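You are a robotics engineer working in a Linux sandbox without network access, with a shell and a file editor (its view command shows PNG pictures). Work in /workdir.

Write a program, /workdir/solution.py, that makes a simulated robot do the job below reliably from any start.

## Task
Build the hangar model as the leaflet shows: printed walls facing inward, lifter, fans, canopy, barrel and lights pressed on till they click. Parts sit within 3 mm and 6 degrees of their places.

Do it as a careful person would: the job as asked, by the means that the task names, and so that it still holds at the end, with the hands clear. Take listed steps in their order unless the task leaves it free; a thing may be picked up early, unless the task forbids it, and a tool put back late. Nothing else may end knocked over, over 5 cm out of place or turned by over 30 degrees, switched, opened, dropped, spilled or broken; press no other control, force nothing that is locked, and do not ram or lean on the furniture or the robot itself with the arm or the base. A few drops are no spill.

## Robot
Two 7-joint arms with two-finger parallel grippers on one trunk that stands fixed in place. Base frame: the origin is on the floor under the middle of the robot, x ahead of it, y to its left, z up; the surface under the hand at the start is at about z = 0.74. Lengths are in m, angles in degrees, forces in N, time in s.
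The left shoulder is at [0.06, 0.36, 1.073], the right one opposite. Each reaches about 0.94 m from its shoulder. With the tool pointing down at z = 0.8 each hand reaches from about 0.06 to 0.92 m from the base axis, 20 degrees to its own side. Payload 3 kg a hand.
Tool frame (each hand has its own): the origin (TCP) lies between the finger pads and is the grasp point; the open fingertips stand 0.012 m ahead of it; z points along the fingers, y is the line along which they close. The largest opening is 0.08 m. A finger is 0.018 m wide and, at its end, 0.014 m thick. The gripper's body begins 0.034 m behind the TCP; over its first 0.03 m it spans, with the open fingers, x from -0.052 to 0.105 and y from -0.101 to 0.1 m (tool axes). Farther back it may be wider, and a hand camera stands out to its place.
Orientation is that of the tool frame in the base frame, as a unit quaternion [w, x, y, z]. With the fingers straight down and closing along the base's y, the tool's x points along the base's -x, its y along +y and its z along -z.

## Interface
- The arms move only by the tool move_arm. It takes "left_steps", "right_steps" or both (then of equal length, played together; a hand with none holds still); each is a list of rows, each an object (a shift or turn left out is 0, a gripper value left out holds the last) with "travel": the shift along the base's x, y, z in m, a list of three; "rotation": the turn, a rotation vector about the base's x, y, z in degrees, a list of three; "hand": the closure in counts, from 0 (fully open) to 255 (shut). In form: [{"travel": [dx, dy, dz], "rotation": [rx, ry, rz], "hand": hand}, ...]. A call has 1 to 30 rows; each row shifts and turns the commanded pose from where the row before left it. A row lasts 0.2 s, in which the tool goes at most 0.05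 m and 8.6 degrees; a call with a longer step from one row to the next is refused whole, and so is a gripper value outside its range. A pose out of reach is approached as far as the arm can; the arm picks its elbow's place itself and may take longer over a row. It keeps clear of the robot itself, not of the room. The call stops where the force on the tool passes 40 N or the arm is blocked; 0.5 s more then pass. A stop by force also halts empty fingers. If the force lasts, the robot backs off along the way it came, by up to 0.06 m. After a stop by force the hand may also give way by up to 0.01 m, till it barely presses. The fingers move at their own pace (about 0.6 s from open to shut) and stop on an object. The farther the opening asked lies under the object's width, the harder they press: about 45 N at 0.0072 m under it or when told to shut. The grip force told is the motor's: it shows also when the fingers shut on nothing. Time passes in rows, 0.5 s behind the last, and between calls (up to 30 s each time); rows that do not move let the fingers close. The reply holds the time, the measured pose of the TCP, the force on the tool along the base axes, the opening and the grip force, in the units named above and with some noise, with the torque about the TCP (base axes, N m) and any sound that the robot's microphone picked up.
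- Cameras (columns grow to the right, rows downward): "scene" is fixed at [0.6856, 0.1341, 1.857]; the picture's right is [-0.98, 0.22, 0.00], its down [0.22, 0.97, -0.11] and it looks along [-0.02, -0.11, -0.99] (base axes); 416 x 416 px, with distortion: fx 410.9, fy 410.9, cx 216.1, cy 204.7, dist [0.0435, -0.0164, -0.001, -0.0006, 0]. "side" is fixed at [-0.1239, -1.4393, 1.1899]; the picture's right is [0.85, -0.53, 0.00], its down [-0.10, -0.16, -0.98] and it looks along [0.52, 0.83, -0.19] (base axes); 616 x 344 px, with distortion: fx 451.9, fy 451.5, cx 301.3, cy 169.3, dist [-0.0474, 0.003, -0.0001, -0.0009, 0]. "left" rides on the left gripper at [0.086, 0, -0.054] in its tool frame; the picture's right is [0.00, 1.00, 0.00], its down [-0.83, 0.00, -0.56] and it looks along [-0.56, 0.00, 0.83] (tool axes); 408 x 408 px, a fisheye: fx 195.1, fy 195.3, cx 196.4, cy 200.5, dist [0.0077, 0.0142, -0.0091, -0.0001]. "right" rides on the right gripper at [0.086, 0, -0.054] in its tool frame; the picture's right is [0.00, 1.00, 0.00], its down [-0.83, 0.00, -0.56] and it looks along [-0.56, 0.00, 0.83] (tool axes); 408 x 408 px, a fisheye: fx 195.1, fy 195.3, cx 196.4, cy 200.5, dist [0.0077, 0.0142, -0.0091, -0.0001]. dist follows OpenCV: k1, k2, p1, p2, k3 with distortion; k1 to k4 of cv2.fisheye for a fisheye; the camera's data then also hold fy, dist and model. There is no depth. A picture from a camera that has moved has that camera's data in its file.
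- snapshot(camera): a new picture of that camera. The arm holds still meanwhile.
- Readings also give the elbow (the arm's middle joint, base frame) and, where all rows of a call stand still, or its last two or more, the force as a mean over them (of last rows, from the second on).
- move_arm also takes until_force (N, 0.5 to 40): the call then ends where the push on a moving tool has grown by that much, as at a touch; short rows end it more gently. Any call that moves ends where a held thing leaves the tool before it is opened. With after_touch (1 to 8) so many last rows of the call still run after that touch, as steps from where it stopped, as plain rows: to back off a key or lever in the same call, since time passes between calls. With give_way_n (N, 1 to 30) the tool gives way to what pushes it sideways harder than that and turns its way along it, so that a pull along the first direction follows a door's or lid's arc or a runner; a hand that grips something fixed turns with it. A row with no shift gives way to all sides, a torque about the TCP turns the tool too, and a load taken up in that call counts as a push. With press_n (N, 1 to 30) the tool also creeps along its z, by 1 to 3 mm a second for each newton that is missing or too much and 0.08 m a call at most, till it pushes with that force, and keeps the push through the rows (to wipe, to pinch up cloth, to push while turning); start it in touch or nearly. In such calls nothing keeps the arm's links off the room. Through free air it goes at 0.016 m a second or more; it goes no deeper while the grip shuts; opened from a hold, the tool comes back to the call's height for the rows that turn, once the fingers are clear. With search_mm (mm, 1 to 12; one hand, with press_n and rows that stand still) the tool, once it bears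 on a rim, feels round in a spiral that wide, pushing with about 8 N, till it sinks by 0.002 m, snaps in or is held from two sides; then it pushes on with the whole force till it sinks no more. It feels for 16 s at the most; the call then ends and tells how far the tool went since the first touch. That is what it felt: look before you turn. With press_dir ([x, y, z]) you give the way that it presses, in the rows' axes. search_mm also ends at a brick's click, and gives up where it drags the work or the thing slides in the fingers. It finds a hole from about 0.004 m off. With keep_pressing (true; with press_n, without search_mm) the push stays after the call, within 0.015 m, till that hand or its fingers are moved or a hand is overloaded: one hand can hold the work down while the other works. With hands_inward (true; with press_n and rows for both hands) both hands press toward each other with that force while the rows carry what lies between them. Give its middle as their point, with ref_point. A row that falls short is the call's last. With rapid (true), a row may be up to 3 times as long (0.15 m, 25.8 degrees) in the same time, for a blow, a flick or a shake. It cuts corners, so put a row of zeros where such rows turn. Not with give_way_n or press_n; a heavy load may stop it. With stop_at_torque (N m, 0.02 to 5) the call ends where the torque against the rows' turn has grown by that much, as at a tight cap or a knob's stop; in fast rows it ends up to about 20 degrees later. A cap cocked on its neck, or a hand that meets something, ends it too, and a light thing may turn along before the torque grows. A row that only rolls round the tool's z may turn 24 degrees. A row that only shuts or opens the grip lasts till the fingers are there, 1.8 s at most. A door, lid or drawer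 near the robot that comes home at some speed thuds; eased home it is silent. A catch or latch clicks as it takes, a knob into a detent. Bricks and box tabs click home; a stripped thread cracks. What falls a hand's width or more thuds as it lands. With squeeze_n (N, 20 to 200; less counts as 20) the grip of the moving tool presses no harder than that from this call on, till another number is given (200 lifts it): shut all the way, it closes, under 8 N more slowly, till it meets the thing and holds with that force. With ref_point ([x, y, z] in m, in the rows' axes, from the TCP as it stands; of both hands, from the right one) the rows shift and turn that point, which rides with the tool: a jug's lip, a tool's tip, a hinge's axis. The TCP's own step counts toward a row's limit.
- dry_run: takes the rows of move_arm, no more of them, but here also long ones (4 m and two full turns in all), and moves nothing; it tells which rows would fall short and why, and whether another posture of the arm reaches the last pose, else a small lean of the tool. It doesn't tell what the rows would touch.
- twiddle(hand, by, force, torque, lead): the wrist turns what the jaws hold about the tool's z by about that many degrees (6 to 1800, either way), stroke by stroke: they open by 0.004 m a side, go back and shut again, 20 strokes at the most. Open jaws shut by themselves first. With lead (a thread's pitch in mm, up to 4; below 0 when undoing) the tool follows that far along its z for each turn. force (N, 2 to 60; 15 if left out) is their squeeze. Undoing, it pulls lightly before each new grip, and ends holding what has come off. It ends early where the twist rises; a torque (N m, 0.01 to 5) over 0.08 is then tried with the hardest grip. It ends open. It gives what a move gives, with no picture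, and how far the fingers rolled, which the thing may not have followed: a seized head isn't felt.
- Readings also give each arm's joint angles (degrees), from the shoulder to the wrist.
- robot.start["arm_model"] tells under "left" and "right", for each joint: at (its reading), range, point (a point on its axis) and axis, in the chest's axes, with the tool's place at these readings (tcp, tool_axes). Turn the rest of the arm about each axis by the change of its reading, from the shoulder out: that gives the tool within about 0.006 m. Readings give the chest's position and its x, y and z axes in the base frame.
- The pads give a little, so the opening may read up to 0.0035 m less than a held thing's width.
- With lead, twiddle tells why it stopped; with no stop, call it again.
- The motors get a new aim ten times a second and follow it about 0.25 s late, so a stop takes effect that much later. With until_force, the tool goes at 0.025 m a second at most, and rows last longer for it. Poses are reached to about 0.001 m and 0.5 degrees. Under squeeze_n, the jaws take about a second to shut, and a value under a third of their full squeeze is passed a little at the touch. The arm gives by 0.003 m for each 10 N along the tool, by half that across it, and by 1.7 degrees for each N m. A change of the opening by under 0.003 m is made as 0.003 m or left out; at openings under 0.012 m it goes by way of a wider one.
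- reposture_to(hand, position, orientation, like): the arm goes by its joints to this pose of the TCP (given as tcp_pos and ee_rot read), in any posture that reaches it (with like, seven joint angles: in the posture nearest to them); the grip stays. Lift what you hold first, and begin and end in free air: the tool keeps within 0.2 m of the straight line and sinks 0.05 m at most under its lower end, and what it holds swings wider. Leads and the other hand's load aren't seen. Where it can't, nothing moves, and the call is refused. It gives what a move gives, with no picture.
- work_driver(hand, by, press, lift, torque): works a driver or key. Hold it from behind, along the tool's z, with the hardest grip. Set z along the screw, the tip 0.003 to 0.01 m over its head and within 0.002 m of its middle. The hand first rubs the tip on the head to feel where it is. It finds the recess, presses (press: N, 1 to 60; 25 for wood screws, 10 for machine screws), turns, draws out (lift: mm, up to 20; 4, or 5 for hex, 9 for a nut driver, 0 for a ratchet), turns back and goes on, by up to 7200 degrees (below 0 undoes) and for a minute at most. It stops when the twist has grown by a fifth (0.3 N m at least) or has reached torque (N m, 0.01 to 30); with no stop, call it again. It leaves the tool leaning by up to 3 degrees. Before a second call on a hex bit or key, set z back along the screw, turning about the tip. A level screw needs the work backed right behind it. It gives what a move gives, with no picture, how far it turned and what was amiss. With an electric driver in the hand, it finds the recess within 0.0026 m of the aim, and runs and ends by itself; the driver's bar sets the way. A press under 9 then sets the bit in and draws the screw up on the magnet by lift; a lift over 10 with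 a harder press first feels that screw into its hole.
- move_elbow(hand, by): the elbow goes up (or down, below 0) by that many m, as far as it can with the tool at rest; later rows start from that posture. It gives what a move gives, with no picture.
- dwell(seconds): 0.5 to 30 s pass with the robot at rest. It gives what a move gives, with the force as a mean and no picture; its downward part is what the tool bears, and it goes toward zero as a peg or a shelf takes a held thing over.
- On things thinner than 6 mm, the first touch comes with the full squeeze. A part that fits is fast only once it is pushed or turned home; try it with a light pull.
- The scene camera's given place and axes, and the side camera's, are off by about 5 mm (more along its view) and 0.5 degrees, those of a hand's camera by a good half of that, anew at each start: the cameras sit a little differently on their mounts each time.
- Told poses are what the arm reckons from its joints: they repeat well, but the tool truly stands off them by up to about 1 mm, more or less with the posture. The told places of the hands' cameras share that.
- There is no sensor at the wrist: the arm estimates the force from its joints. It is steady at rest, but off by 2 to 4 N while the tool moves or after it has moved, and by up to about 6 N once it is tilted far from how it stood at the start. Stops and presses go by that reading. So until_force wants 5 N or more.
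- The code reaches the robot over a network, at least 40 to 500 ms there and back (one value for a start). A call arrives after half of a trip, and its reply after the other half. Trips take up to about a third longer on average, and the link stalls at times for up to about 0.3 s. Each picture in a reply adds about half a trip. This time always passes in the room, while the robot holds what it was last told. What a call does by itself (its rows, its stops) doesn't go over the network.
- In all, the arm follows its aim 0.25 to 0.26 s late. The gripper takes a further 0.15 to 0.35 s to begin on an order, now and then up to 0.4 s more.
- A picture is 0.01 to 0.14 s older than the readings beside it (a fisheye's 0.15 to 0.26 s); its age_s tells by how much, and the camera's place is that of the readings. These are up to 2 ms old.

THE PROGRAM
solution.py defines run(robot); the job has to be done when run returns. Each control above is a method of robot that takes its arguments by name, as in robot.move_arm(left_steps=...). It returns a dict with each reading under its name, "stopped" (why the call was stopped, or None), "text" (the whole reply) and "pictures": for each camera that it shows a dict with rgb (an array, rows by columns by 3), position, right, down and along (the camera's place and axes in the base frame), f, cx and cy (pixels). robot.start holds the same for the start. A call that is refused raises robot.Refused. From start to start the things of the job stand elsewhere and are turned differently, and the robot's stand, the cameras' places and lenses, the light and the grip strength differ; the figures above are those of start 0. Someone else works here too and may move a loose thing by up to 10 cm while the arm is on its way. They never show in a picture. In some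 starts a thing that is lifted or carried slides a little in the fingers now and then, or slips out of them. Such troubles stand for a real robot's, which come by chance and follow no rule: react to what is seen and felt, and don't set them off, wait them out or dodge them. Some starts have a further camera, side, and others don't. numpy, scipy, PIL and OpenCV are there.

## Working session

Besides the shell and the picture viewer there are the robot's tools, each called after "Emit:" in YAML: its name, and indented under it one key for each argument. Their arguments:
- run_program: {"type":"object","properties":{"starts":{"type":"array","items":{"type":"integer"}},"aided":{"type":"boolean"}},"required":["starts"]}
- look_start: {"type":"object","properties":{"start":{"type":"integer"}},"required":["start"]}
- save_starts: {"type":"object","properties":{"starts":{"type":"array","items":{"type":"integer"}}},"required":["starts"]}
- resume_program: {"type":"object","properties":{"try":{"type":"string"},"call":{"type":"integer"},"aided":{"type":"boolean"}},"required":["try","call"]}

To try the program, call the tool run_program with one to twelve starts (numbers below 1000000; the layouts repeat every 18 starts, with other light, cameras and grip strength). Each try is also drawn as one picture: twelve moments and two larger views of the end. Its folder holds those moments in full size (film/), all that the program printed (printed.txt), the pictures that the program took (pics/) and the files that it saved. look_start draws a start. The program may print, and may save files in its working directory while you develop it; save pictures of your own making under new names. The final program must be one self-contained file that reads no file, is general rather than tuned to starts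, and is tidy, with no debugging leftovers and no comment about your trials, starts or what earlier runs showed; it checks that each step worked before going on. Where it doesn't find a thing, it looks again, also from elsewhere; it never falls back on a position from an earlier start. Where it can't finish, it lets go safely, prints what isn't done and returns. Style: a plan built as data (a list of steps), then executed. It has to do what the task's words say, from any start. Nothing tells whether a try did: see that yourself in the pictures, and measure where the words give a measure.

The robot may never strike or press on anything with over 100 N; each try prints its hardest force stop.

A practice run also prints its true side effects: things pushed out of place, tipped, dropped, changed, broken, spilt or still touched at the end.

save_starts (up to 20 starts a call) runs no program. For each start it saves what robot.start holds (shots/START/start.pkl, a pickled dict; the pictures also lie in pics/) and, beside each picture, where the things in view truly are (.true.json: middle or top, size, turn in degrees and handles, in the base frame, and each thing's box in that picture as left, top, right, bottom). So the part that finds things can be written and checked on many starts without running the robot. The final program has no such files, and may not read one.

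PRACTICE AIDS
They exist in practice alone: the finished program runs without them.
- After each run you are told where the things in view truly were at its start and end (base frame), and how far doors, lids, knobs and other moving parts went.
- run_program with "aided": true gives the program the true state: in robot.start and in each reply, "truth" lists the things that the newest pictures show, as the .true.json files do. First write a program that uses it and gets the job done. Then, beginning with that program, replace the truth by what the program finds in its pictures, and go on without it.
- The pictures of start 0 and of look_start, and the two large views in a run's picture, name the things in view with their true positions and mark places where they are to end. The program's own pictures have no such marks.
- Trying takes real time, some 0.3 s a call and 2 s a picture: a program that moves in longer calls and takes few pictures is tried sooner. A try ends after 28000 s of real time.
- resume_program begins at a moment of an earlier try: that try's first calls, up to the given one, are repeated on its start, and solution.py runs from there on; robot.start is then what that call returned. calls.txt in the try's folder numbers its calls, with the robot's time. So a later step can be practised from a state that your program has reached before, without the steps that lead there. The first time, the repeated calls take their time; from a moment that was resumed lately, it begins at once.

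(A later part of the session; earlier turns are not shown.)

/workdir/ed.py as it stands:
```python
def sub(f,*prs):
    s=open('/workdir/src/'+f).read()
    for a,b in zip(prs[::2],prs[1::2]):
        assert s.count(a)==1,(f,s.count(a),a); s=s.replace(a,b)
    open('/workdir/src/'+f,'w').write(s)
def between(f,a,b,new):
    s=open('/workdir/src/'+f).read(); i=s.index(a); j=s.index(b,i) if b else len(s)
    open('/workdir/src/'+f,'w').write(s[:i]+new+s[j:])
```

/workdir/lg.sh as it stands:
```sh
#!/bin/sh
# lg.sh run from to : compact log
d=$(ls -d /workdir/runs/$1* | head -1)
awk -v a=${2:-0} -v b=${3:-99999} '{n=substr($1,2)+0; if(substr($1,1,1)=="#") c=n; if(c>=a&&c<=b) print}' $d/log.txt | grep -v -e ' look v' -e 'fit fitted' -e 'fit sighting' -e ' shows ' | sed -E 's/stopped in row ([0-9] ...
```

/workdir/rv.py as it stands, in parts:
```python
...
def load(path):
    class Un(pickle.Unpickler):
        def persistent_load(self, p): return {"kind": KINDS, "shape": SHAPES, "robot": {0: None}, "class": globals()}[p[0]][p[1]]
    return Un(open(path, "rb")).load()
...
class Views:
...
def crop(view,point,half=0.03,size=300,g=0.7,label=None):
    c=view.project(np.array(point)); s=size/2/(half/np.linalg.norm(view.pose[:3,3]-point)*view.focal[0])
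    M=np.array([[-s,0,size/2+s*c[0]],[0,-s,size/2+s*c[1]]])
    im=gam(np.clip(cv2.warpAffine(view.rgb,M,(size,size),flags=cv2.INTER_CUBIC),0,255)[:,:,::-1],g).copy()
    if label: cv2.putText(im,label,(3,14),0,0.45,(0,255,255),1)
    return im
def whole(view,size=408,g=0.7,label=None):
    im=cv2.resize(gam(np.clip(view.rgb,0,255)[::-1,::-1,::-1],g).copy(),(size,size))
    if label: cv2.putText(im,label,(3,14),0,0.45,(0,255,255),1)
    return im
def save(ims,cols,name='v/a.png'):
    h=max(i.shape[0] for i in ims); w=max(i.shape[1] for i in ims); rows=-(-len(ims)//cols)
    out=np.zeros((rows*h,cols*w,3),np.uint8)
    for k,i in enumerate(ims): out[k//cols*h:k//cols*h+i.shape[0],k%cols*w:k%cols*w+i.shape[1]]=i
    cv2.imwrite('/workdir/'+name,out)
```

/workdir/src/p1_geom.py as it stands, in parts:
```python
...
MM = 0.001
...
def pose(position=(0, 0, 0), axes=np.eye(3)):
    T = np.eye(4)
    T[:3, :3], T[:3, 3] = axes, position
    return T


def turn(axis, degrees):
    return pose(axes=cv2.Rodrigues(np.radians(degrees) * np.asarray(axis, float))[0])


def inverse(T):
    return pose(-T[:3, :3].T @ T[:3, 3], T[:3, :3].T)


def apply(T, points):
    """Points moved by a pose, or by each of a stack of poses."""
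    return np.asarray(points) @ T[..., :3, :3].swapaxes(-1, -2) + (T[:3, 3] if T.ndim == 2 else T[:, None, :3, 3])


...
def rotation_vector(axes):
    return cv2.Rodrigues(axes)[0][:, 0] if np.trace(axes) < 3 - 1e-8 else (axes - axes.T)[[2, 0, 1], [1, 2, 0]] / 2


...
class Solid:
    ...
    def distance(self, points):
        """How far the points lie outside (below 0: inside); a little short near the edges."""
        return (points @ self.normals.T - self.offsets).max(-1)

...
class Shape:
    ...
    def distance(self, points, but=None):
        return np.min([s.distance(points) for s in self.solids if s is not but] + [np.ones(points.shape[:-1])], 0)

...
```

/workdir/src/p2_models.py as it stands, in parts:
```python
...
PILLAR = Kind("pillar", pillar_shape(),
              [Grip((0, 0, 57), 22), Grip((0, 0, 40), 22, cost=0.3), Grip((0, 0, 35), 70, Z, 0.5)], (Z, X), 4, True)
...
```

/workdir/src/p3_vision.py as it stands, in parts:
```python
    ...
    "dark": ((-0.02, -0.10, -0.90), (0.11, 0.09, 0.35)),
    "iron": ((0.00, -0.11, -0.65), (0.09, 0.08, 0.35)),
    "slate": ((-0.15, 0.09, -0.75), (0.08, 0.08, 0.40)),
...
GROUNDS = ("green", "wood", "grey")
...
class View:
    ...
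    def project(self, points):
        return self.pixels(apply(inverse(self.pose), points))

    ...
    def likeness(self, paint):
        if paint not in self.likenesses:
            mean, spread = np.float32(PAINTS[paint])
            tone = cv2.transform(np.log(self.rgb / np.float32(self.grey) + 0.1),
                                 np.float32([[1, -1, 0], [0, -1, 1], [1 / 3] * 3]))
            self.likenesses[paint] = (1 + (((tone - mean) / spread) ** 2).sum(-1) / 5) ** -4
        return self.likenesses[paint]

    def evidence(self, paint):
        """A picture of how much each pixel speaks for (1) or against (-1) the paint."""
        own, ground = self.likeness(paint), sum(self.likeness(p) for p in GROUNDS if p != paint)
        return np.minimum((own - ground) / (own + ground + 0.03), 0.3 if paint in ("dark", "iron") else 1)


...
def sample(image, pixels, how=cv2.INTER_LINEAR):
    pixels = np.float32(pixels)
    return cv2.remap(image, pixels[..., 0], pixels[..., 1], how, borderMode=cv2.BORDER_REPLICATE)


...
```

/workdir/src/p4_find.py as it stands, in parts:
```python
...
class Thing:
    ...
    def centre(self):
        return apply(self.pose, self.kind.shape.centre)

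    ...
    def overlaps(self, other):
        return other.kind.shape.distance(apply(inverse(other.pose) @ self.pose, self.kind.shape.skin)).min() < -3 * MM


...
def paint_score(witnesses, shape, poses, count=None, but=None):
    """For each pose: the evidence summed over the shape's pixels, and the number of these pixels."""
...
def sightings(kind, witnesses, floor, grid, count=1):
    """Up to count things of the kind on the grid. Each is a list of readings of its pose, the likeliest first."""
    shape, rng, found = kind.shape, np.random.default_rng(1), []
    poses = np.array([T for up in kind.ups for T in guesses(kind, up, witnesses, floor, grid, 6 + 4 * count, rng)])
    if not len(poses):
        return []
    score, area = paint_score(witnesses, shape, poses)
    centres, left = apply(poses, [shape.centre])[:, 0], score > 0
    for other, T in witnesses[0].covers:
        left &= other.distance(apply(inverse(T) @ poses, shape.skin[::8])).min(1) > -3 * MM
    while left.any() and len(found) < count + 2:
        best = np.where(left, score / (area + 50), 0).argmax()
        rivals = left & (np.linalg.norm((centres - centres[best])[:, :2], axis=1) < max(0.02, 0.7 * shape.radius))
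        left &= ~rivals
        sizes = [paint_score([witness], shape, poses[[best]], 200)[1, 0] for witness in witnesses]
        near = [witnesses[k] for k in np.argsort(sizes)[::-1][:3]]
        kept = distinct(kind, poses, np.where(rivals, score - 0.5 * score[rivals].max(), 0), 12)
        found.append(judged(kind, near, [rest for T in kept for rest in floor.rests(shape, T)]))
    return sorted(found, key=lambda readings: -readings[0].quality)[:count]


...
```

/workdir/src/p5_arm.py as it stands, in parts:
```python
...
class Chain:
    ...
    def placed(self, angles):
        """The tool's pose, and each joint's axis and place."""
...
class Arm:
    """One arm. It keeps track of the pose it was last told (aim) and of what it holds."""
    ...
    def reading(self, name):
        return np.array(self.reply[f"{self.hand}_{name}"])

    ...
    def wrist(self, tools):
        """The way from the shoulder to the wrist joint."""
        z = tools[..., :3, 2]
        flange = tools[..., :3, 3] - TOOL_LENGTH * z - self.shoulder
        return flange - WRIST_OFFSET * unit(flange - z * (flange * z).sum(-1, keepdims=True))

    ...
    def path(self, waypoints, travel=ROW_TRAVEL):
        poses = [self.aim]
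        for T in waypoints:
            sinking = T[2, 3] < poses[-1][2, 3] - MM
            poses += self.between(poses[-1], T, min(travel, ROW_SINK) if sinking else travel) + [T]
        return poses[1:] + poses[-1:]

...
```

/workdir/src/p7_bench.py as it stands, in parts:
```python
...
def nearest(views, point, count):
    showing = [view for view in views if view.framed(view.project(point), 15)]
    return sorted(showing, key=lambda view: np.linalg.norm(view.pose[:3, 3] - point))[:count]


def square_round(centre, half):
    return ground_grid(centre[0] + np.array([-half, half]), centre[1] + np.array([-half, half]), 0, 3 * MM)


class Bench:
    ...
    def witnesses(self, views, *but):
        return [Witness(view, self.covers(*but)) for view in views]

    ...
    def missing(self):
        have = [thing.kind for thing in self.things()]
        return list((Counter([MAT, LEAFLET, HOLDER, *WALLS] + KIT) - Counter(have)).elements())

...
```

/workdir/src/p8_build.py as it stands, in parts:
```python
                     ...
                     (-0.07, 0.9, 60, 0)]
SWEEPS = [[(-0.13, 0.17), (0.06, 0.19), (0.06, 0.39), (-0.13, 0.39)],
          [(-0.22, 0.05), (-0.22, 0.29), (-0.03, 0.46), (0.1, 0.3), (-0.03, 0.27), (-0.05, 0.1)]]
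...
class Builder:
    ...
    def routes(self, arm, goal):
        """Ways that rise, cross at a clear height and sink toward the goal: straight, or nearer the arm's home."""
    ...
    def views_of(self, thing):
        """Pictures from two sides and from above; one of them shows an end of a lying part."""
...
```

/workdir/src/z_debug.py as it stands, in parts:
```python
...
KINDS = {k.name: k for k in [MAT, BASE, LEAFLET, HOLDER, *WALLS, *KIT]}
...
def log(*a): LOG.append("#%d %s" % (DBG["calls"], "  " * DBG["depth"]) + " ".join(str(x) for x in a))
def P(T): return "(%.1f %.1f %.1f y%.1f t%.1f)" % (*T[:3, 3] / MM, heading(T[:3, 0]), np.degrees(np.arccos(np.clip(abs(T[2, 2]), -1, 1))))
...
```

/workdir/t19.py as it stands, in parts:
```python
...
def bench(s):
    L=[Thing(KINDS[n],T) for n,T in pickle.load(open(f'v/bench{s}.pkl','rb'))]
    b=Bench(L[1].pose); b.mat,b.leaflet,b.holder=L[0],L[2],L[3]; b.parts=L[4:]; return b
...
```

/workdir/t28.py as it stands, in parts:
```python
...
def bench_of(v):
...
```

```bash
cd /workdir
cat > t42.py <<'EOF'
# show what the search saw: run kind x y z hand
exec(open('t28.py').read().split("if __name__=='__main__':\n for")[0])
ims=[]
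for a in sys.argv[1:]:
    r,kn,x,y,z,hand=a.split(','); V=Views(r); kd=KINDS[kn]; p=np.array([x,y,z],float)
    ks=[k for k in range(len(V)) if V.raw[k]['hand']==hand and V.raw[k]['pose'][2,3]>.97][-10:]
    vs=[V[k] for k in ks]; near=nearest(vs,p,5)
    for v in near: ims.append(crop(v,p,max(.035,1.5*kd.shape.radius),200,label='%d %s'%(v.n,(v.pose[:3,3]*100).round().astype(int))))
    ims+=[np.zeros((200,200,3),np.uint8)]*(5-len(near))
    b=bench_of(vs[-1]); print(a,ks)
    for f in sightings(kd,b.witnesses(vs),b.floor,b.table,2): print('  all',P(f[0].pose),'%.2f %.2f'%(f[0].paint,f[0].edges))
    for f in sightings(kd,b.witnesses(vs),b.floor,square_round(p,.03),1): print('  loc',P(f[0].pose),'%.2f %.2f'%(f[0].paint,f[0].edges))
save(ims,5)
EOF
python3 t42.py 019_start38,pillar,.527,.341,.785,left 019_start40,pillar,.554,.34,.761,left 019_start44,fan,.824,-.341,.746,right 019_start46,light,.735,-.501,.748,right; for s in 38 44 46; do grep -B1 -A1 " follow" runs/019_start$s/log.txt | grep -A1 follow | grep -v "^--" | head -8 | cut -c1-90; done
```

```text
019_start38,pillar,.527,.341,.785,left [212, 213, 214, 215, 216, 217, 225, 226, 227, 228]
  all (527.6 338.7 750.0 y54.1 t0.0) 0.71 0.41
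  loc (527.1 341.2 750.1 y161.2 t0.0) 0.77 0.72
019_start40,pillar,.554,.34,.761,left [193, 194, 195, 196, 197, 198, 206, 207, 208, 209]
  all (532.9 311.9 760.9 y165.6 t90.0) 0.84 0.70
  loc (532.9 311.9 760.9 y165.9 t90.0) 0.84 0.70
019_start44,fan,.824,-.341,.746,right [148, 149, 150, 151, 152, 153, 159, 160, 161, 162]
  all (821.7 -340.5 740.0 y102.4 t0.0) 0.28 0.29
  loc (821.2 -340.6 740.0 y99.2 t0.0) 0.24 0.30
019_start46,light,.735,-.501,.748,right [272, 273, 274, 275, 282, 283, 284, 285, 286, 287]
  all (715.7 -164.2 773.4 y33.3 t90.0) 0.00 0.47
  all (686.6 -21.3 773.4 y76.6 t90.0) -0.06 0.29
#52   follow pillar(529.1 -13.8 750.0 y-46.3 t0.0) [v19 v20 v21]
#52   = True 0.8s
#61   follow barrel(566.5 -466.6 750.2 y-145.7 t68.9) [v22 v23 v24]
#61   = True 0.8s
#87   follow barrel(709.6 -345.1 761.1 y-5.9 t89.9) [v28 v29 v30]
#87   = True 0.6s
#111   follow barrel(382.3 -154.8 741.3 y45.0 t9.2) [v34 v35 v36]
#111   = True 0.6s
#53   follow fan(591.9 -140.3 750.0 y-45.5 t0.0) [v19 v20 v21]
#53   = True 0.5s
#62   follow barrel(659.9 -236.8 760.9 y176.8 t90.0) [v22 v23 v24]
#62   = True 0.6s
#88   follow barrel(383.7 -108.5 743.8 y135.3 t20.4) [v28 v29 v30]
#88   = True 0.6s
#126   follow lifter(518.8 -220.5 750.1 y98.4 t0.0) [v36 v37 v38]
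#126   = True 0.6s
#52   follow light(610.9 -395.5 749.9 y-16.8 t0.0) [v19 v20 v21]
#52   = True 0.5s
#62   follow barrel(849.0 -450.2 750.8 y-148.2 t90.0) [v22 v23 v24]
#62   = True 0.6s
#88   follow barrel(748.6 -466.6 761.1 y-75.1 t89.6) [v28 v29 v30]
#88   = True 0.6s
#112   follow barrel(382.5 -225.2 741.0 y45.0 t10.3) [v34 v35 v36]
#112   = False 0.9s
```

View /workdir/v/a.png

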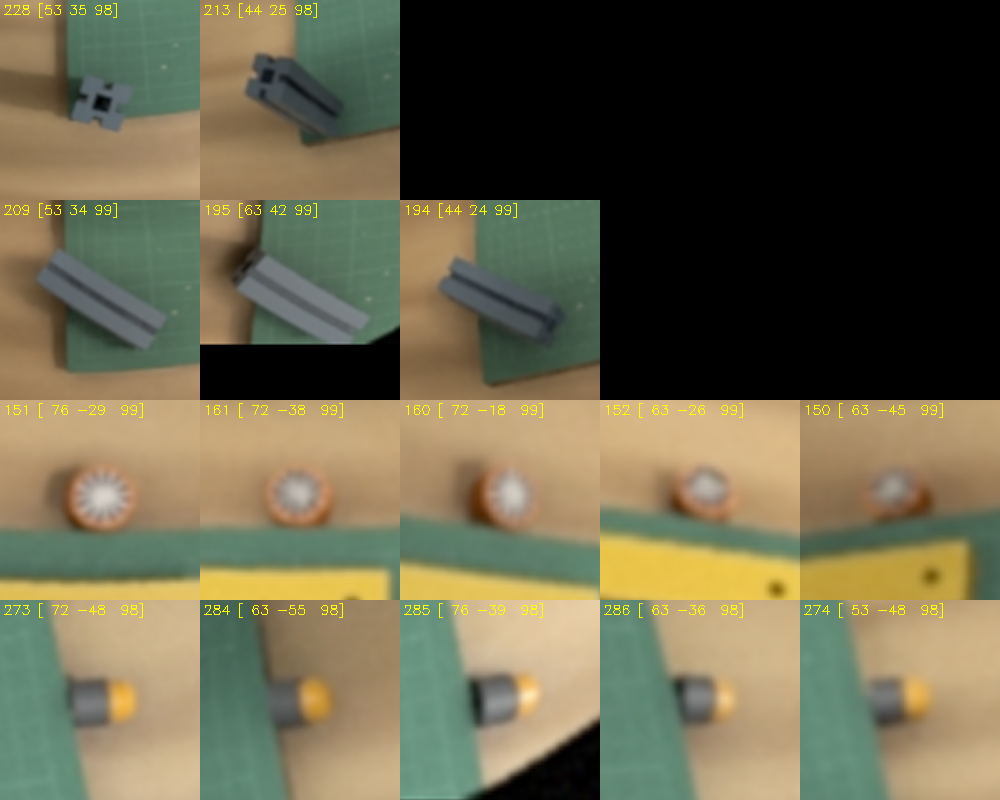

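```bash
cd /workdir && cat > t43.py <<'EOF'
exec(open('t28.py').read().split("if __name__=='__main__':\n for")[0])
V=Views('019_start38'); print([(k,V.raw[k]['hand'][0],V.raw[k]['tag'][:4]) for k in range(222,233)])
vs=[V[k] for k in range(225,233)]; b=bench_of(vs[-1]); print([k.name for k in b.missing()])
for sel in (vs,vs[:4],[V[k] for k in range(212,224)]):
  print([(P(f[0].pose),round(f[0].paint,2),round(f[0].edges,2)) for f in sightings(PILLAR,b.witnesses(sel),b.floor,b.table,2)])
def tone(v,p):
    c=sample(v.rgb,v.project(np.array(p))[None,None])[0,0]; return (np.log(c/v.grey+.1)@np.array([[1,-1,0],[0,-1,1],[1/3]*3]).T).round(2)
V=Views('019_start46')
T=pose((.735,-.491,.748))@turn(X,90)
for k in (273,284,285,286,274):
    v=V[k]; pi,pa=(.735,-.498,.755),(.735,-.508,.752)
    print(k,tone(v,pi),sample(v.evidence('iron'),v.project(np.array(pi))[None,None]).round(2),tone(v,pa),sample(v.evidence('amber'),v.project(np.array(pa))[None,None]).round(2),tone(v,(.735,-.54,.74)))
V=Views('019_start38')
save([whole(V[k],300,label=str(k)) for k in (225,226,227,228,212,213,214,215)],4)
EOF
python3 t43.py
```

```text
[(222, 'r', 'look'), (223, 'r', 'look'), (224, 'r', 'look'), (225, 'l', 'look'), (226, 'l', 'look'), (227, 'l', 'look'), (228, 'l', 'look'), (229, 'r', 'look'), (230, 'r', 'look'), (231, 'r', 'look'), (232, 'r', 'look')]
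[]
[]
[('(525.6 323.4 760.9 y-76.6 t90.0)', np.float64(0.04), np.float64(0.36))]
[('(527.3 341.4 750.0 y161.6 t0.0)', np.float64(0.69), np.float64(0.65))]
273 [ 0.01  0.04 -0.04] [[-0.84]] [ 0.41 -1.15  0.21] [[0.92]] [ 0.2  -0.29  0.39]
284 [ 0.    0.02 -0.37] [[-0.08]] [ 0.43 -1.11  0.  ] [[0.92]] [ 0.25 -0.35  0.11]
285 [0.01 0.02 0.23] [[-0.9]] [ 0.21 -0.39  0.67] [[-0.4]] [ 0.2  -0.27  0.53]
286 [0.02 0.02 0.01] [[-0.85]] [ 0.28 -0.48  0.47] [[0.3]] [ 0.22 -0.32  0.36]
274 [ 0.06 -0.02 -0.12] [[-0.05]] [ 0.36 -0.84  0.3 ] [[0.96]] [ 0.23 -0.35  0.34]
```

View /workdir/v/a.png

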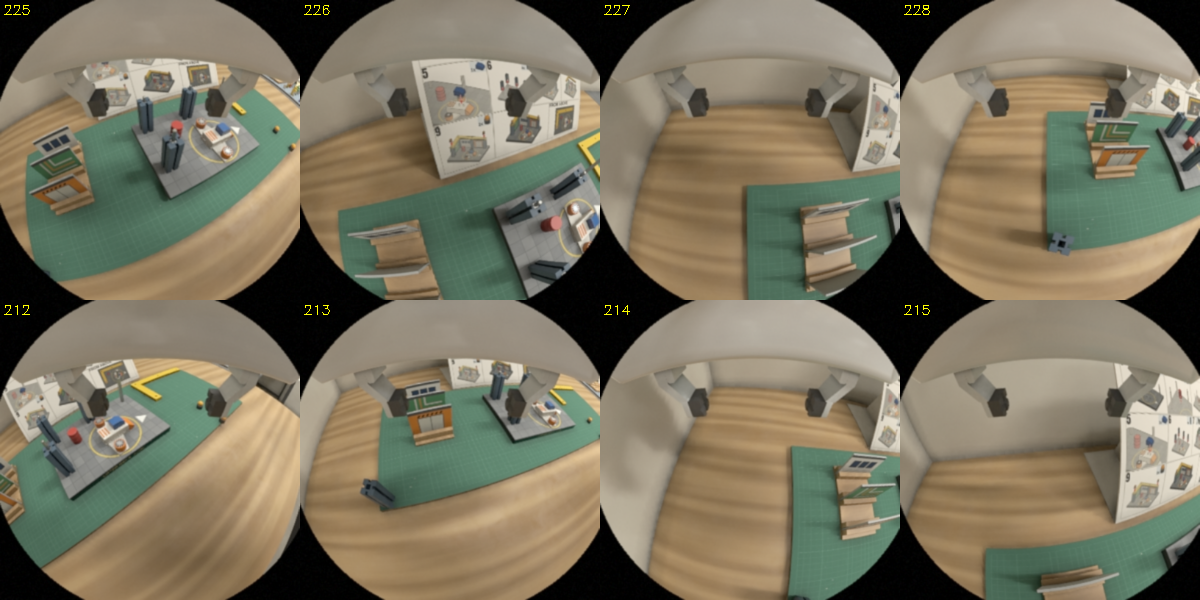

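```bash
cd /workdir && python3 - <<'EOF'
from ed import *
sub('p4_find.py','''        return other.kind.shape.distance(apply(inverse(other.pose) @ self.pose, self.kind.shape.skin)).min() < -3 * MM
''','''        T, cores = inverse(other.pose) @ self.pose, [solid.corners.mean(0) for solid in self.kind.shape.solids]
        return any(other.kind.shape.distance(apply(T, points)).min() < depth
                   for points, depth in ((self.kind.shape.skin, -3 * MM), (cores, 0)))
''','''    score, area = paint_score(witnesses, shape, poses)
    centres, left = apply(poses, [shape.centre])[:, 0], score > 0
''','''    score, (telling, area) = paint_score(witnesses, shape, poses)[0], paint_score(witnesses, shape, poses, but="iron")
    centres, left = apply(poses, [shape.centre])[:, 0], np.minimum(score, telling) > 0
''','np.where(left, score / (area + 50), 0)','np.where(left, telling / (area + 50), 0)')
sub('p3_vision.py','''"iron": ((0.00, -0.11, -0.65), (0.09, 0.08, 0.35)),''','''"iron": ((0.00, -0.07, -0.50), (0.08, 0.09, 0.45)),''',
'''        own, ground = self.likeness(paint), sum(self.likeness(p) for p in GROUNDS if p != paint)
''','''        alike = "grey" if paint == "iron" else paint
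        own, ground = self.likeness(paint), sum(self.likeness(p) for p in GROUNDS if p != alike)
''')
between('p8_build.py','SWEEPS = ','\n\n\n# ---','''SWEEPS = [[(-0.25, 0.12), (-0.1, 0.17), (0.06, 0.19), (0.06, 0.39), (-0.1, 0.39), (-0.25, 0.36)],
          [(-0.34, 0.05), (-0.34, 0.29), (-0.17, 0.46), (0, 0.46), (0.12, 0.3), (-0.03, 0.27), (-0.05, 0.1)]]''')
EOF
./lg.sh 019_start32 448 466 190 | grep -v "fit resting\|= True"; echo; ./lg.sh 019_start33 60 62 220| grep "= T"; ./lg.sh 019_start33 86 103 190 | grep -v "fit resting\|= True"; echo;  ./lg.sh 019_start39 86 93 220 | grep -v "= True"
```

```text
#448 . l 16 [-54.67 33.58 -24.06] -> [477.9 252.5 798.8] F [-2.5, -0.7, 1.9] op38.1 
#450 . l 17 [ 0.72 0.41 -37.27] uf=11 -> [478.7 253. 761.3] F [-1.7, 0.5, 1.2] op38.1 
#451 . l 4 [-0.08 -0.09 -2.77] -> [478.4 253.3 758.2] F [-1.8, 0.1, 2.4] op38.1 
#453 . l 4 [0. 0. 0.] hand=255 -> [478.4 253.2 758.2] F [-1.8, 0.1, 2.2] op21.8 
#454 . l 6 [ 0. 0. 25.] -> [478.7 253.4 783.1] F [-3.7, 0.5, 0.3] op21.8 
#454 set_down left(376.3 108.9 804.0 y45.0 t50.0) c1.9 op38
#455 . l 30 [-103. -144.37 40.49] -> [375.6 108. 823.8] F [-2.3, 1.7, -0.1] op21.8 
#456 load v116 [-0.11 -0.10 0.16 | -0.02 -0.86 0.04] True
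#457 . l 14 [ 0. 0. -20.83] uf=6 -> [375.3 108.1 804.3] F [-3.0, 0.9, 2.9] op21.8 STOP14 force
#457 let_go left 0.038
#458 . l 4 [0. 0. 0.] hand=133 -> [375.3 108.2 804.3] F [-2.9, 0.7, 2.6] op38.1 
#459 . l 7 [ 0. 0. 48.] -> [375.2 108.3 851.9] F [-3.5, -0.6, 1.0] op38.1 
#459 free_hands
#460 . l 30 [ 13.72 231.53 150.8 ] -> [ 389.2 338.6 1003.2] F [0.9, -2.7, 0.6] op38.1 
#461 . l 4 [0. 0. 0.] -> [ 389.4 338.4 1003.2] F [0.3, -1.6, 0.5] op38.1 
#462 . l repo 0 0.0 hand=left position=[0.389656, 0.340124, 1.0030999999999999] orientation=[0, 0, 1, 0] like=[2.7564724989368536, -34.59415929841429, 0.7823296375222769, 162.34224532792572,
#462 study pillar(378.8 111.7 742.8 y-135.3 t10.8)
#463 . l 4 [0. 0. 0.] hand=0 -> [ 390.1 340.4 1003.1] F [-1.5, 0.5, 1.3] op79.5 
#463 TROUBLE the left arm has no clear way
#463 free_hands
#463 look_at_base
#464 . r 22 [266.58 287.94 -73.3 ] -> [656. -51.8 929.3] F [-1.6, -0.3, 0.7] op0.0 
#465 study pillar(378.8 111.7 742.8 y-135.3 t10.8)
#466 . l 4 [0. 0. 0.] hand=0 -> [ 389.8 340.1 1003.3] F [-0.1, 0.2, 0.4] op79.5 

#61 = True 0.1s
#86 . l 17 [ -0.87 -0.72 -37. ] uf=11 -> [ 375.4 -197.7 761.9] F [0.7, 0.7, 0.3] op38.1 
#87 . l 4 [ 0.13 -0.22 -3.3 ] -> [ 375.3 -197.6 759. ] F [-0.3, 0.1, -0.1] op38.1 
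#89 . l 4 [0. 0. 0.] hand=255 -> [ 375.2 -197.6 759. ] F [-0.3, 0.1, 0.0] op20.7 
#90 . l 6 [ 0. 0. 25.] -> [ 375.6 -197.8 783.5] F [-0.2, 0.4, -1.7] op20.7 
#90 set_down left(362.9 31.7 765.6 y135.0 t50.0) c1.8 op38
#91 . l 26 [-12.77 229.25 1.36] -> [362.5 32.7 785.1] F [0.5, 3.1, -1.3] op20.7 
#92 load v30 [-0.07 0.14 -0.17 | -0.00 0.06 0.01] True
#93 . l 15 [ 0. 0. -21.54] uf=6 -> [363.1 32. 763.7] F [2.4, 4.4, -1.2] op20.7 
#93 let_go left 0.0375
#94 . l 4 [0. 0. 0.] hand=135 -> [363.1 32. 763.7] F [2.4, 4.4, -1.1] op37.7 
#95 . l 7 [ 0. 0. 48.] -> [362.3 32.1 812. ] F [0.9, 3.5, -1.3] op37.7 
#95 free_hands
#96 . l 23 [ 26.75 308.4 191.84] -> [ 384.6 295.5 1002.4] F [0.5, 1.7, -0.7] op37.7 ELBOW[0.0032, 0.476, 1.3728] STOP19 the arm was blocked (forearm on something outside); the commanded pose
#96 TROUBLE the left arm: STOP19 the arm was blocked (forearm on something outside); the commanded pose is now the measured one
#96 free_hands
#97 . l 8 [ 5.16 44.52 0.4 ] -> [ 387.4 319.8 1001.3] F [1.1, 1.5, 1.3] op37.7 ELBOW[-0.0179, 0.4848, 1.365] STOP5 the arm was blocked; the commanded pose is now the measured one
#97 TROUBLE the left arm: STOP5 the arm was blocked; the commanded pose is now the measured one
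#97 free_hands
#98 . l 7 [ 2.36 20.22 1.5 ] -> [ 386.9 321.6 1002.6] F [0.4, 1.8, -1.1] op37.7 ELBOW[-0.0231, 0.4729, 1.368] STOP4 the arm was blocked; the commanded pose is now the measured one
#98 TROUBLE the left arm: STOP4 the arm was blocked; the commanded pose is now the measured one
#98 free_hands
#98 look_at_base
#99 . r 23 [269.41 346.14 -73.55] -> [659.1 5.5 929.4] F [0.9, 0.6, -0.4] op79.9 
#100 study barrel(360.4 34.4 741.5 y-45.0 t10.2)
#101 . l 4 [0. 0. 0.] hand=0 -> [ 386.8 321.6 1002.7] F [-1.2, 1.5, -1.1] op79.9 ELBOW[-0.0231, 0.4729, 1.368] 
#102 . r 21 [-269.41 -346.14 73.55] -> [ 390. -340. 1002.8] F [0.0, 1.5, -2.0] op79.9 
#103 . r repo 0 0.0 hand=right position=[0.390044, -0.33997599999999994, 1.0028] orientation=[0, 0, 1, 0] like=[6.917324834957992, -34.6437213149804, -3.685954019336184, 162.34902697786634, 
#103 TROUBLE the left arm has no clear way
#103 free_hands
#103 look_at_base

#86 follow barrel(440.7 -372.4 759.9 y136.0 t70.4) [v28 v29 v30]
#86 plan barrel(437.4 -379.2 751.1 y-44.2 t90.0) (732.8 10.6 765.4 y-89.9 t0.1) next_transfer
#87 . r 15 [-126.93 23.16 191.83] -> [ 390.4 -340.3 1002.6] F [0.8, -2.0, -0.4] op80.0 
#88 . r repo 0 0.0 hand=right position=[0.390044, -0.34007599999999993, 1.003] orientation=[0, 0, 1, 0] like=[4.949921317804696, -34.60909735806777, -1.5903917955278815, 162.35331461143616, -1.1387713743421495, 52.246593
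#90 = T7.9 left(420.3 -362.1 761.9 y135.0 t30.0) c1.5 op38 > left(437.4 -41.0 768.1 y-135.0 t50.0) c1.9 op38 False 1.9s
#90 pick barrel(437.4 -379.2 751.1 y-44.2 t90.0) left(420.3 -362.1 761.9 y135.0 t30.0) c1.5 op38
#91 . l 4 [0. 0. 0.] hand=135 -> [ 390. 340.1 1003.2] F [-0.5, 0.5, 1.6] op37.5 
#92 . l 30 [ 30.54 -702.01 -86.19] -> [ 411.1 -207.9 1002.3] F [-1.2, 0.0, -0.4] op37.5 STOP20 the force on the tool passed its limit at 48 N (the readings are from after th
#92 TROUBLE the left arm: STOP20 the force on the tool passed its limit at 48 N (the readings are from after the stop); the commanded pose is now the measured one
#92 free_hands
#93 . l 22 [-21.34 547.82 0.7 ] -> [ 390. 340.5 1002.5] F [-0.1, 0.3, 0.6] op37.5 
```

```bash
cd /workdir && cat > t44.py <<'EOF'
exec(open('rv.py').read())
import sys
np.set_printoptions(precision=2,suppress=True,linewidth=200)
def why(arm,angles,poses):
    c=arm.chain
    for i,goal in enumerate(poses+3*poses[-1:]):
        tool,axes,points=c.placed(angles); sl=np.minimum(angles-c.limits[0],c.limits[1]-angles)
        if sl.min()<3 or points[:,1].max()>c.fence-.005 or abs(axes[3,2])>.65: return 'FAIL %d/%d q%s y%.3f/%.3f ax%.2f %s'%(i,len(poses),angles.round(),points[:,1].max(),c.fence,axes[3,2],P(tool))
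        rates=np.hstack([np.cross(axes,tool[:3,3]-points),axes]); miss=np.r_[(goal-tool)[:3,3],rotation_vector(goal[:3,:3]@tool[:3,:3].T)]
        angles=angles+np.degrees(rates@np.linalg.solve(rates.T@rates+1e-6*np.eye(6),miss))
    return 'ok q%s ax%.2f'%(angles.round(),axes[3,2])
if __name__=='__main__':
  for f in sys.argv[1:]:
    B=load('runs/'+f); arm=B.arms[0]; print(f,arm.chain.limits,arm.reading('joint angles'))
    def go(a,goal):
        print('goal',P(goal),a.wrist(goal))
        for r in B.routes(a,goal): print('  ',why(a,a.reading('joint angles'),a.path(r)))
    B.go=go; Arm.look=lambda s:None; Arm.grip=lambda s,o:None
    B.views_of(min(B.bench.parts,key=lambda p:p.centre[0]))
EOF
python3 t44.py 019_start32/trouble463.pkl 019_start33/trouble96.pkl 2>&1 | cut -c1-170 | head -19; ./lg.sh 019_start46 290 300 200 | grep -v "= True\|fit rest" | tail -6; ./lg.sh 019_start46 104 113 130 | grep -v "= True\|fit rest"
```

```text
019_start32/trouble463.pkl [[-164.  -99. -164.    6. -164.  -33. -209.]
 [ 164.   99.  164.  174.  164.  179.  119.]] [  2.7 -34.7   0.8 162.4   0.6  52.1   3. ]
goal (345.0 18.3 848.9 y130.1 t180.0) [ 0.23 -0.27 -0.02]
   FAIL 7/26 q[ 20. -30.  11. 158.   7.  51.   0.] y0.413/0.415 ax0.10 (365.7 178.7 1002.8 y155.0 t180.0)
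   FAIL 9/32 q[ 17. -33.   2. 162.   2.  52. -17.] y0.412/0.415 ax0.02 (376.4 248.1 1003.1 y144.3 t180.0)
   FAIL 9/32 q[ 17. -33.   2. 162.   2.  52. -17.] y0.412/0.415 ax0.02 (376.4 248.1 1003.1 y144.3 t180.0)
goal (453.0 151.4 848.9 y152.3 t180.0) [ 0.32 -0.17 -0.02]
   ok q[ 16.   8.  11. 148.  -4.  24.   3.] ax-0.03
   ok q[ 17.   8.  10. 148.  -4.  24.   3.] ax-0.03
   ok q[ 17.   8.  10. 148.  -4.  24.   3.] ax-0.03
goal (438.2 53.3 848.9 y141.2 t180.0) [ 0.31 -0.25 -0.02]
   ok q[ 23.  14.  15. 140.  -8.  27.   6.] ax-0.06
   ok q[ 25.  14.  13. 140.  -7.  27.   5.] ax-0.05
   ok q[ 25.  14.  13. 140.  -7.  27.   5.] ax-0.05
019_start33/trouble96.pkl [[-164.  -99. -164.    6. -164.  -33. -209.]
 [ 164.   99.  164.  174.  164.  179.  119.]] [ 44.2 -34.7 -31.2 157.  -23.   62.8  24.2]
goal (321.6 -44.1 816.4 y122.6 t180.0) [ 0.21 -0.33 -0.05]
   FAIL 0/28 q[ 44. -35. -31. 157. -23.  63.  24.] y0.485/0.470 ax-0.29 (384.3 295.4 1002.2 y173.4 t172.5)
   FAIL 0/35 q[ 44. -35. -31. 157. -23.  63.  24.] y0.485/0.470 ax-0.29 (384.3 295.4 1002.2 y173.4 t172.5)
#298 set_down right(632.9 -441.4 766.9 y90.0 t50.0) c2.4 op36
#299 . r 26 [-234.13 171.69 217.06] -> [ 390.6 -338.2 1003.2] F [-2.1, -1.5, 0.6] op19.4 
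#300 . r repo 0 0.0 hand=right position=[0.390044, -0.33977599999999997, 1.0029] orientation=[0, 0, 1, 0] like=[2.7940220611854647, -34.59057797203775, 0.6885138333446535, 162.3527078763442, 0.4984316
#300 TROUBLE the right arm has no clear way
#300 free_hands
#300 set_down right(624.3 -510.9 761.0 y-89.3 t20.0) c1.3 op36
#104 . r 23 [ 4.84 -119.04 188.62] -> [ 390.5 -341.2 1002.9] F [-0.5, -1.1, -0.1] op37.7 ELBOW[-0.042, -0.451, 1.369] 
#105 . r repo 0 0.0 hand=right position=[0.390044, -0.33977599999999997, 1.0029] orientation=[0, 0, 1, 0] like=[2.7940220611854647
#105 study barrel(382.5 -225.2 741.0 y45.0 t10.3)
#106 . r 4 [0. 0. 0.] hand=0 -> [ 390.5 -339.8 1003.5] F [0.0, -1.5, 0.6] op80.0 
#107 . r 21 [ 56.59 43.91 -188.88] -> [ 447.1 -296.2 814.5] F [0.8, -1.4, 0.1] op80.0 
#109 . r 12 [-68.3 164.62 0. ] -> [ 378.4 -131.8 814.4] F [0.7, -1.9, 0.5] op80.0 
#111 . r 9 [ 81.27 -62.79 0. ] -> [ 459.4 -194.7 814.2] F [-0.7, -0.8, 0.4] op80.0 
#112 follow barrel(382.5 -225.2 741.0 y45.0 t10.3) [v34 v35 v36]
#112 = False 0.9s
#112 TROUBLE the barrel isn't where it was
#112 free_hands
#113 . r 16 [ -69.55 -145.74 188.88] -> [ 389.6 -339.3 1003.4] F [0.0, -0.7, 0.3] op80.0 
```

```bash
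cd /workdir && grep -n "STEP 13" runs/019_start49/log.txt; awk '/STEP 13/{f=1} f' runs/019_start49/log.txt | grep -E "plan|= T[0-9]|make_room|dry|drag|put_aside" | head -16 | cut -c1-200; grep -A12 "draw_nearer" runs/019_start49/log.txt | grep -E "= T[0-9]" | cut -c1-200; grep "uf=20\|until_force=20" runs/019_start49/log.txt | cut -c1-150
```

```text
1208:#670 STEP 13 rail(0, 12.5, 70) clock 1420
#679 plan rail(835.0 -264.3 750.3 y-90.0 t0.0) (742.1 28.6 836.1 y-83.4 t0.1) next_transfer
#679 make_room rail(835.0 -264.3 750.3 y-90.0 t0.0) (742.1 28.6 836.1 y-83.4 t0.1)
#679   plan rail(835.0 -264.3 750.3 y-90.0 t0.0) (742.1 28.6 836.1 y-83.4 t0.1) drag
#681   = T6.4 right(869.7 -233.3 774.2 y-165.0 t15.0) c0.0 op0 > right(817.7 -263.3 774.2 y-165.0 t15.0) c0.0 op0 False 2.5s
#681   drag rail(835.0 -264.3 750.3 y-90.0 t0.0) T6.4 right(869.7 -233.3 774.2 y-165.0 t15.0) c0.0 op0 > right(817.7 -263.3 774.2 y-165.0 t15.0) c0.0 op0 False
#704 plan rail(835.0 -264.3 750.3 y-90.1 t0.0) (742.1 28.6 836.1 y-83.4 t0.1) next_transfer
#704 make_room rail(835.0 -264.3 750.3 y-90.1 t0.0) (742.1 28.6 836.1 y-83.4 t0.1)
#704   plan rail(835.0 -264.3 750.3 y-90.1 t0.0) (742.1 28.6 836.1 y-83.4 t0.1) drag
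#706   = T6.4 right(869.7 -233.3 774.2 y-165.0 t15.0) c0.0 op0 > right(817.8 -263.3 774.2 y-165.0 t15.0) c0.0 op0 False 2.2s
#706   drag rail(835.0 -264.3 750.3 y-90.1 t0.0) T6.4 right(869.7 -233.3 774.2 y-165.0 t15.0) c0.0 op0 > right(817.8 -263.3 774.2 y-165.0 t15.0) c0.0 op0 False
#729 plan rail(835.2 -264.4 750.3 y-90.1 t0.0) (742.1 28.6 836.1 y-83.4 t0.1) next_transfer
#729 make_room rail(835.2 -264.4 750.3 y-90.1 t0.0) (742.1 28.6 836.1 y-83.4 t0.1)
#729   plan rail(835.2 -264.4 750.3 y-90.1 t0.0) (742.1 28.6 836.1 y-83.4 t0.1) drag
#731   = T6.4 right(869.9 -233.4 774.2 y-165.0 t15.0) c0.0 op0 > right(817.9 -263.4 774.2 y-165.0 t15.0) c0.0 op0 False 2.3s
#731   drag rail(835.2 -264.4 750.3 y-90.1 t0.0) T6.4 right(869.9 -233.4 774.2 y-165.0 t15.0) c0.0 op0 > right(817.9 -263.4 774.2 y-165.0 t15.0) c0.0 op0 False
#754 plan rail(835.5 -264.9 750.3 y-90.2 t0.0) (742.1 28.6 836.1 y-83.4 t0.1) next_transfer
#319   = T1.3 left(727.9 105.1 827.6 y179.9 t0.2) c0.7 op22 > left(691.9 120.2 827.6 y179.9 t0.2) c0.6 op22 True 0.4s
#335   = T1.5 left(693.0 117.1 825.7 y94.8 t0.1) c0.8 op22 > left(683.5 117.0 825.7 y94.8 t0.1) c0.7 op22 True 0.1s
#327   . l move 14 [-36.07  15.14   0.  ] until_force=20 -> [692.8 117.4 827. ] F [7.3, -3.8, 0.8] op7.5   
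#343   . l move 4 [-9.44 -0.14  0.  ] until_force=20 -> [684.5 117.2 826. ] F [7.3, 0.0, -0.2] op7.2   
```

```bash
cd /workdir
for r in 018_start29 019_start38; do grep -A14 -m1 "  drag " runs/$r/log.txt | grep -E "drag|until" | cut -c1-190; grep -E "plan pillar" runs/$r/log.txt | cut -c1-100; done; grep -A8 -m1 "  drag " runs/019_start49/log.txt | tail -5 | cut -c1-150;  grep -E "plan (barrel|fan|canopy|light)" runs/019_start{32,38,46}/log.txt | sed -E 's/.*start([0-9]+)[^#]*/\1 /; s/\) \(.*//'
```

```text
#396   drag pillar(826.9 198.2 750.8 y-46.7 t90.0) T12.7 left(843.9 196.6 775.6 y-0.0 t15.0) c0.0 op0 > left(843.9 256.6 775.6 y-0.0 t15.0) c0.0 op0 False
#400     . l move 11 [  0.     0.   -52.23] until_force=12 -> [844.  196.6 796.7] F [-1.8, 0.0, -1.3] op0.0   
#401     . l move 15 [  0.   0. -28.] until_force=6 -> [844.4 196.4 775.2] F [-1.2, -0.2, -0.7] op0.0   stopped in row 15 (left hand): the force on the tool changed by as much as was asked; 
#403     . l move 16 [ 0. 60.  0.] until_force=15 -> [844.6 257.6 775.1] F [-1.0, -0.6, 2.3] op0.0   
#300 plan pillar(620.5 343.4 750.1 y-2.1 t0.0) (628.0 55.1 765.9 y-90.0 t0.1) next_transfer
#332 plan pillar(526.9 115.5 749.9 y-7.6 t0.0) (723.4 55.3 764.5 y-89.9 t0.1) next_transfer
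#360 plan pillar(529.6 12.4 750.0 y2.4 t0.0) (723.3 -39.8 764.9 y-89.9 t0.1) next_transfer
#394 plan pillar(826.9 198.2 750.8 y-46.7 t90.0) (723.4 -135.2 765.4 y-90.0 t0.0) next_transfer
#394   plan pillar(826.9 198.2 750.8 y-46.7 t90.0) (723.4 -135.2 765.4 y-90.0 t0.0) drag
#416 plan pillar(826.5 258.3 751.2 y-27.5 t90.0) (723.4 -135.2 765.4 y-90.0 t0.0) next_transfer
#441 plan pillar(443.9 74.3 751.2 y-42.0 t90.0) (723.4 -135.2 765.4 y-90.0 t0.0) next_transfer
#466 plan pillar(380.1 36.6 740.1 y44.6 t0.1) (723.4 -135.2 765.4 y-90.0 t0.0) next_transfer
#410   drag pillar(835.1 218.9 751.2 y-64.1 t90.0) T12.1 left(873.9 224.6 776.0 y150.0 t15.0) c0.0 op0 > left(873.9 284.6 776.0 y150.0 t15.0) c0.0 op0 False
#413     . l move 2 [ 0.    0.   -9.15] until_force=12 -> [874.2 224.4 796.3] F [1.0, 1.5, 0.5] op0.0   
#414     . l move 15 [  0.   0. -28.] until_force=6 -> [874.7 224.4 776.3] F [-1.3, 2.0, 1.3] op0.0   stopped in row 14 (left hand): the force on the tool changed by as much as was asked; th
#416     . l move 16 [ 0. 60.  0.] until_force=15 -> [875.1 283.6 776.2] F [1.1, 0.6, 4.0] op0.0   
#343 plan pillar(601.1 276.5 750.4 y34.6 t0.0) (627.9 55.4 765.9 y-90.0 t0.0) next_transfer
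#373 plan pillar(528.7 -13.5 750.0 y133.7 t0.0) (723.6 54.8 764.9 y-90.1 t0.2) next_transfer
#408 plan pillar(835.1 218.9 751.2 y-64.1 t90.0) (723.3 -40.1 765.5 y-90.1 t0.2) next_transfer
#408   plan pillar(835.1 218.9 751.2 y-64.1 t90.0) (723.3 -40.1 765.5 y-90.1 t0.2) drag
#428 plan pillar(903.2 295.6 751.1 y-34.2 t90.0) (723.3 -40.1 765.5 y-90.1 t0.2) next_transfer
#452 plan pillar(446.1 62.9 751.3 y-50.9 t90.0) (723.3 -40.1 765.5 y-90.1 t0.2) next_transfer
#476 plan pillar(444.2 54.4 740.3 y0.1 t0.1) (723.3 -40.1 765.5 y-90.1 t0.2) next_transfer
#685     . r move 3 [ 0.   0.  -1.5] -> [ 868.6 -233.4  772.3] F [-0.5, 0.3, 5.2] op0.0   
#686     . r move 16 [-51.96 -30.     0.  ] until_force=15 -> [ 817.8 -263.9  771. ] F [2.7, 1.9, -0.1] op0.0   
#686     let_go right 0
#687       . r move 4 [0. 0. 0.] hand=255 -> [ 817.8 -263.9  770.9] F [2.7, 1.8, -0.1] op0.0   
#688       . r move 7 [ 0.  0. 48.] -> [ 817.8 -263.7  819.2] F [0.3, 1.2, -1.3] op0.0   
32 #61 plan barrel(508.1 -204.8 761.1 y-121.1 t89.4
32 #85 plan barrel(419.0 -186.3 739.9 y-70.2 t0.0
32 #166 plan fan(647.2 -350.7 750.1 y74.8 t0.1
32 #199 plan fan(826.5 -345.4 750.4 y-168.2 t90.0
32 #223 plan fan(536.0 -355.5 760.4 y-177.0 t90.0
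32 #247 plan fan(542.9 -356.1 750.1 y77.9 t0.0
32 #281 plan canopy(572.1 -427.7 750.0 y-134.8 t0.0
38 #61 plan barrel(558.6 -439.4 761.2 y-132.7 t68.1
38 #87 plan barrel(708.9 -344.4 761.0 y-173.1 t90.0
38 #111 plan barrel(383.0 -153.7 739.9 y-34.9 t0.0
38 #208 plan fan(641.0 -432.2 750.1 y79.5 t0.0
38 #245 plan fan(644.1 -200.4 750.2 y94.2 t0.0
38 #275 plan canopy(552.3 -409.5 749.9 y19.7 t0.0
46 #62 plan barrel(849.3 -449.9 750.9 y29.5 t90.0
46 #88 plan barrel(748.2 -466.0 760.9 y65.0 t90.0
46 #153 plan barrel(454.7 -293.4 740.0 y-99.1 t0.0
46 #226 plan fan(548.0 -196.9 750.2 y92.3 t0.0
46 #257 plan fan(617.9 -450.5 750.2 y95.1 t0.0
46 #288 plan canopy(624.2 -501.0 753.0 y-100.1 t90.0
46 #318 plan canopy(623.9 -501.3 752.9 y-83.5 t90.0
46 #342 plan canopy(378.2 -309.0 740.2 y-44.8 t0.0
46 #650 plan light(611.1 -395.3 750.0 y-15.6 t0.0
```

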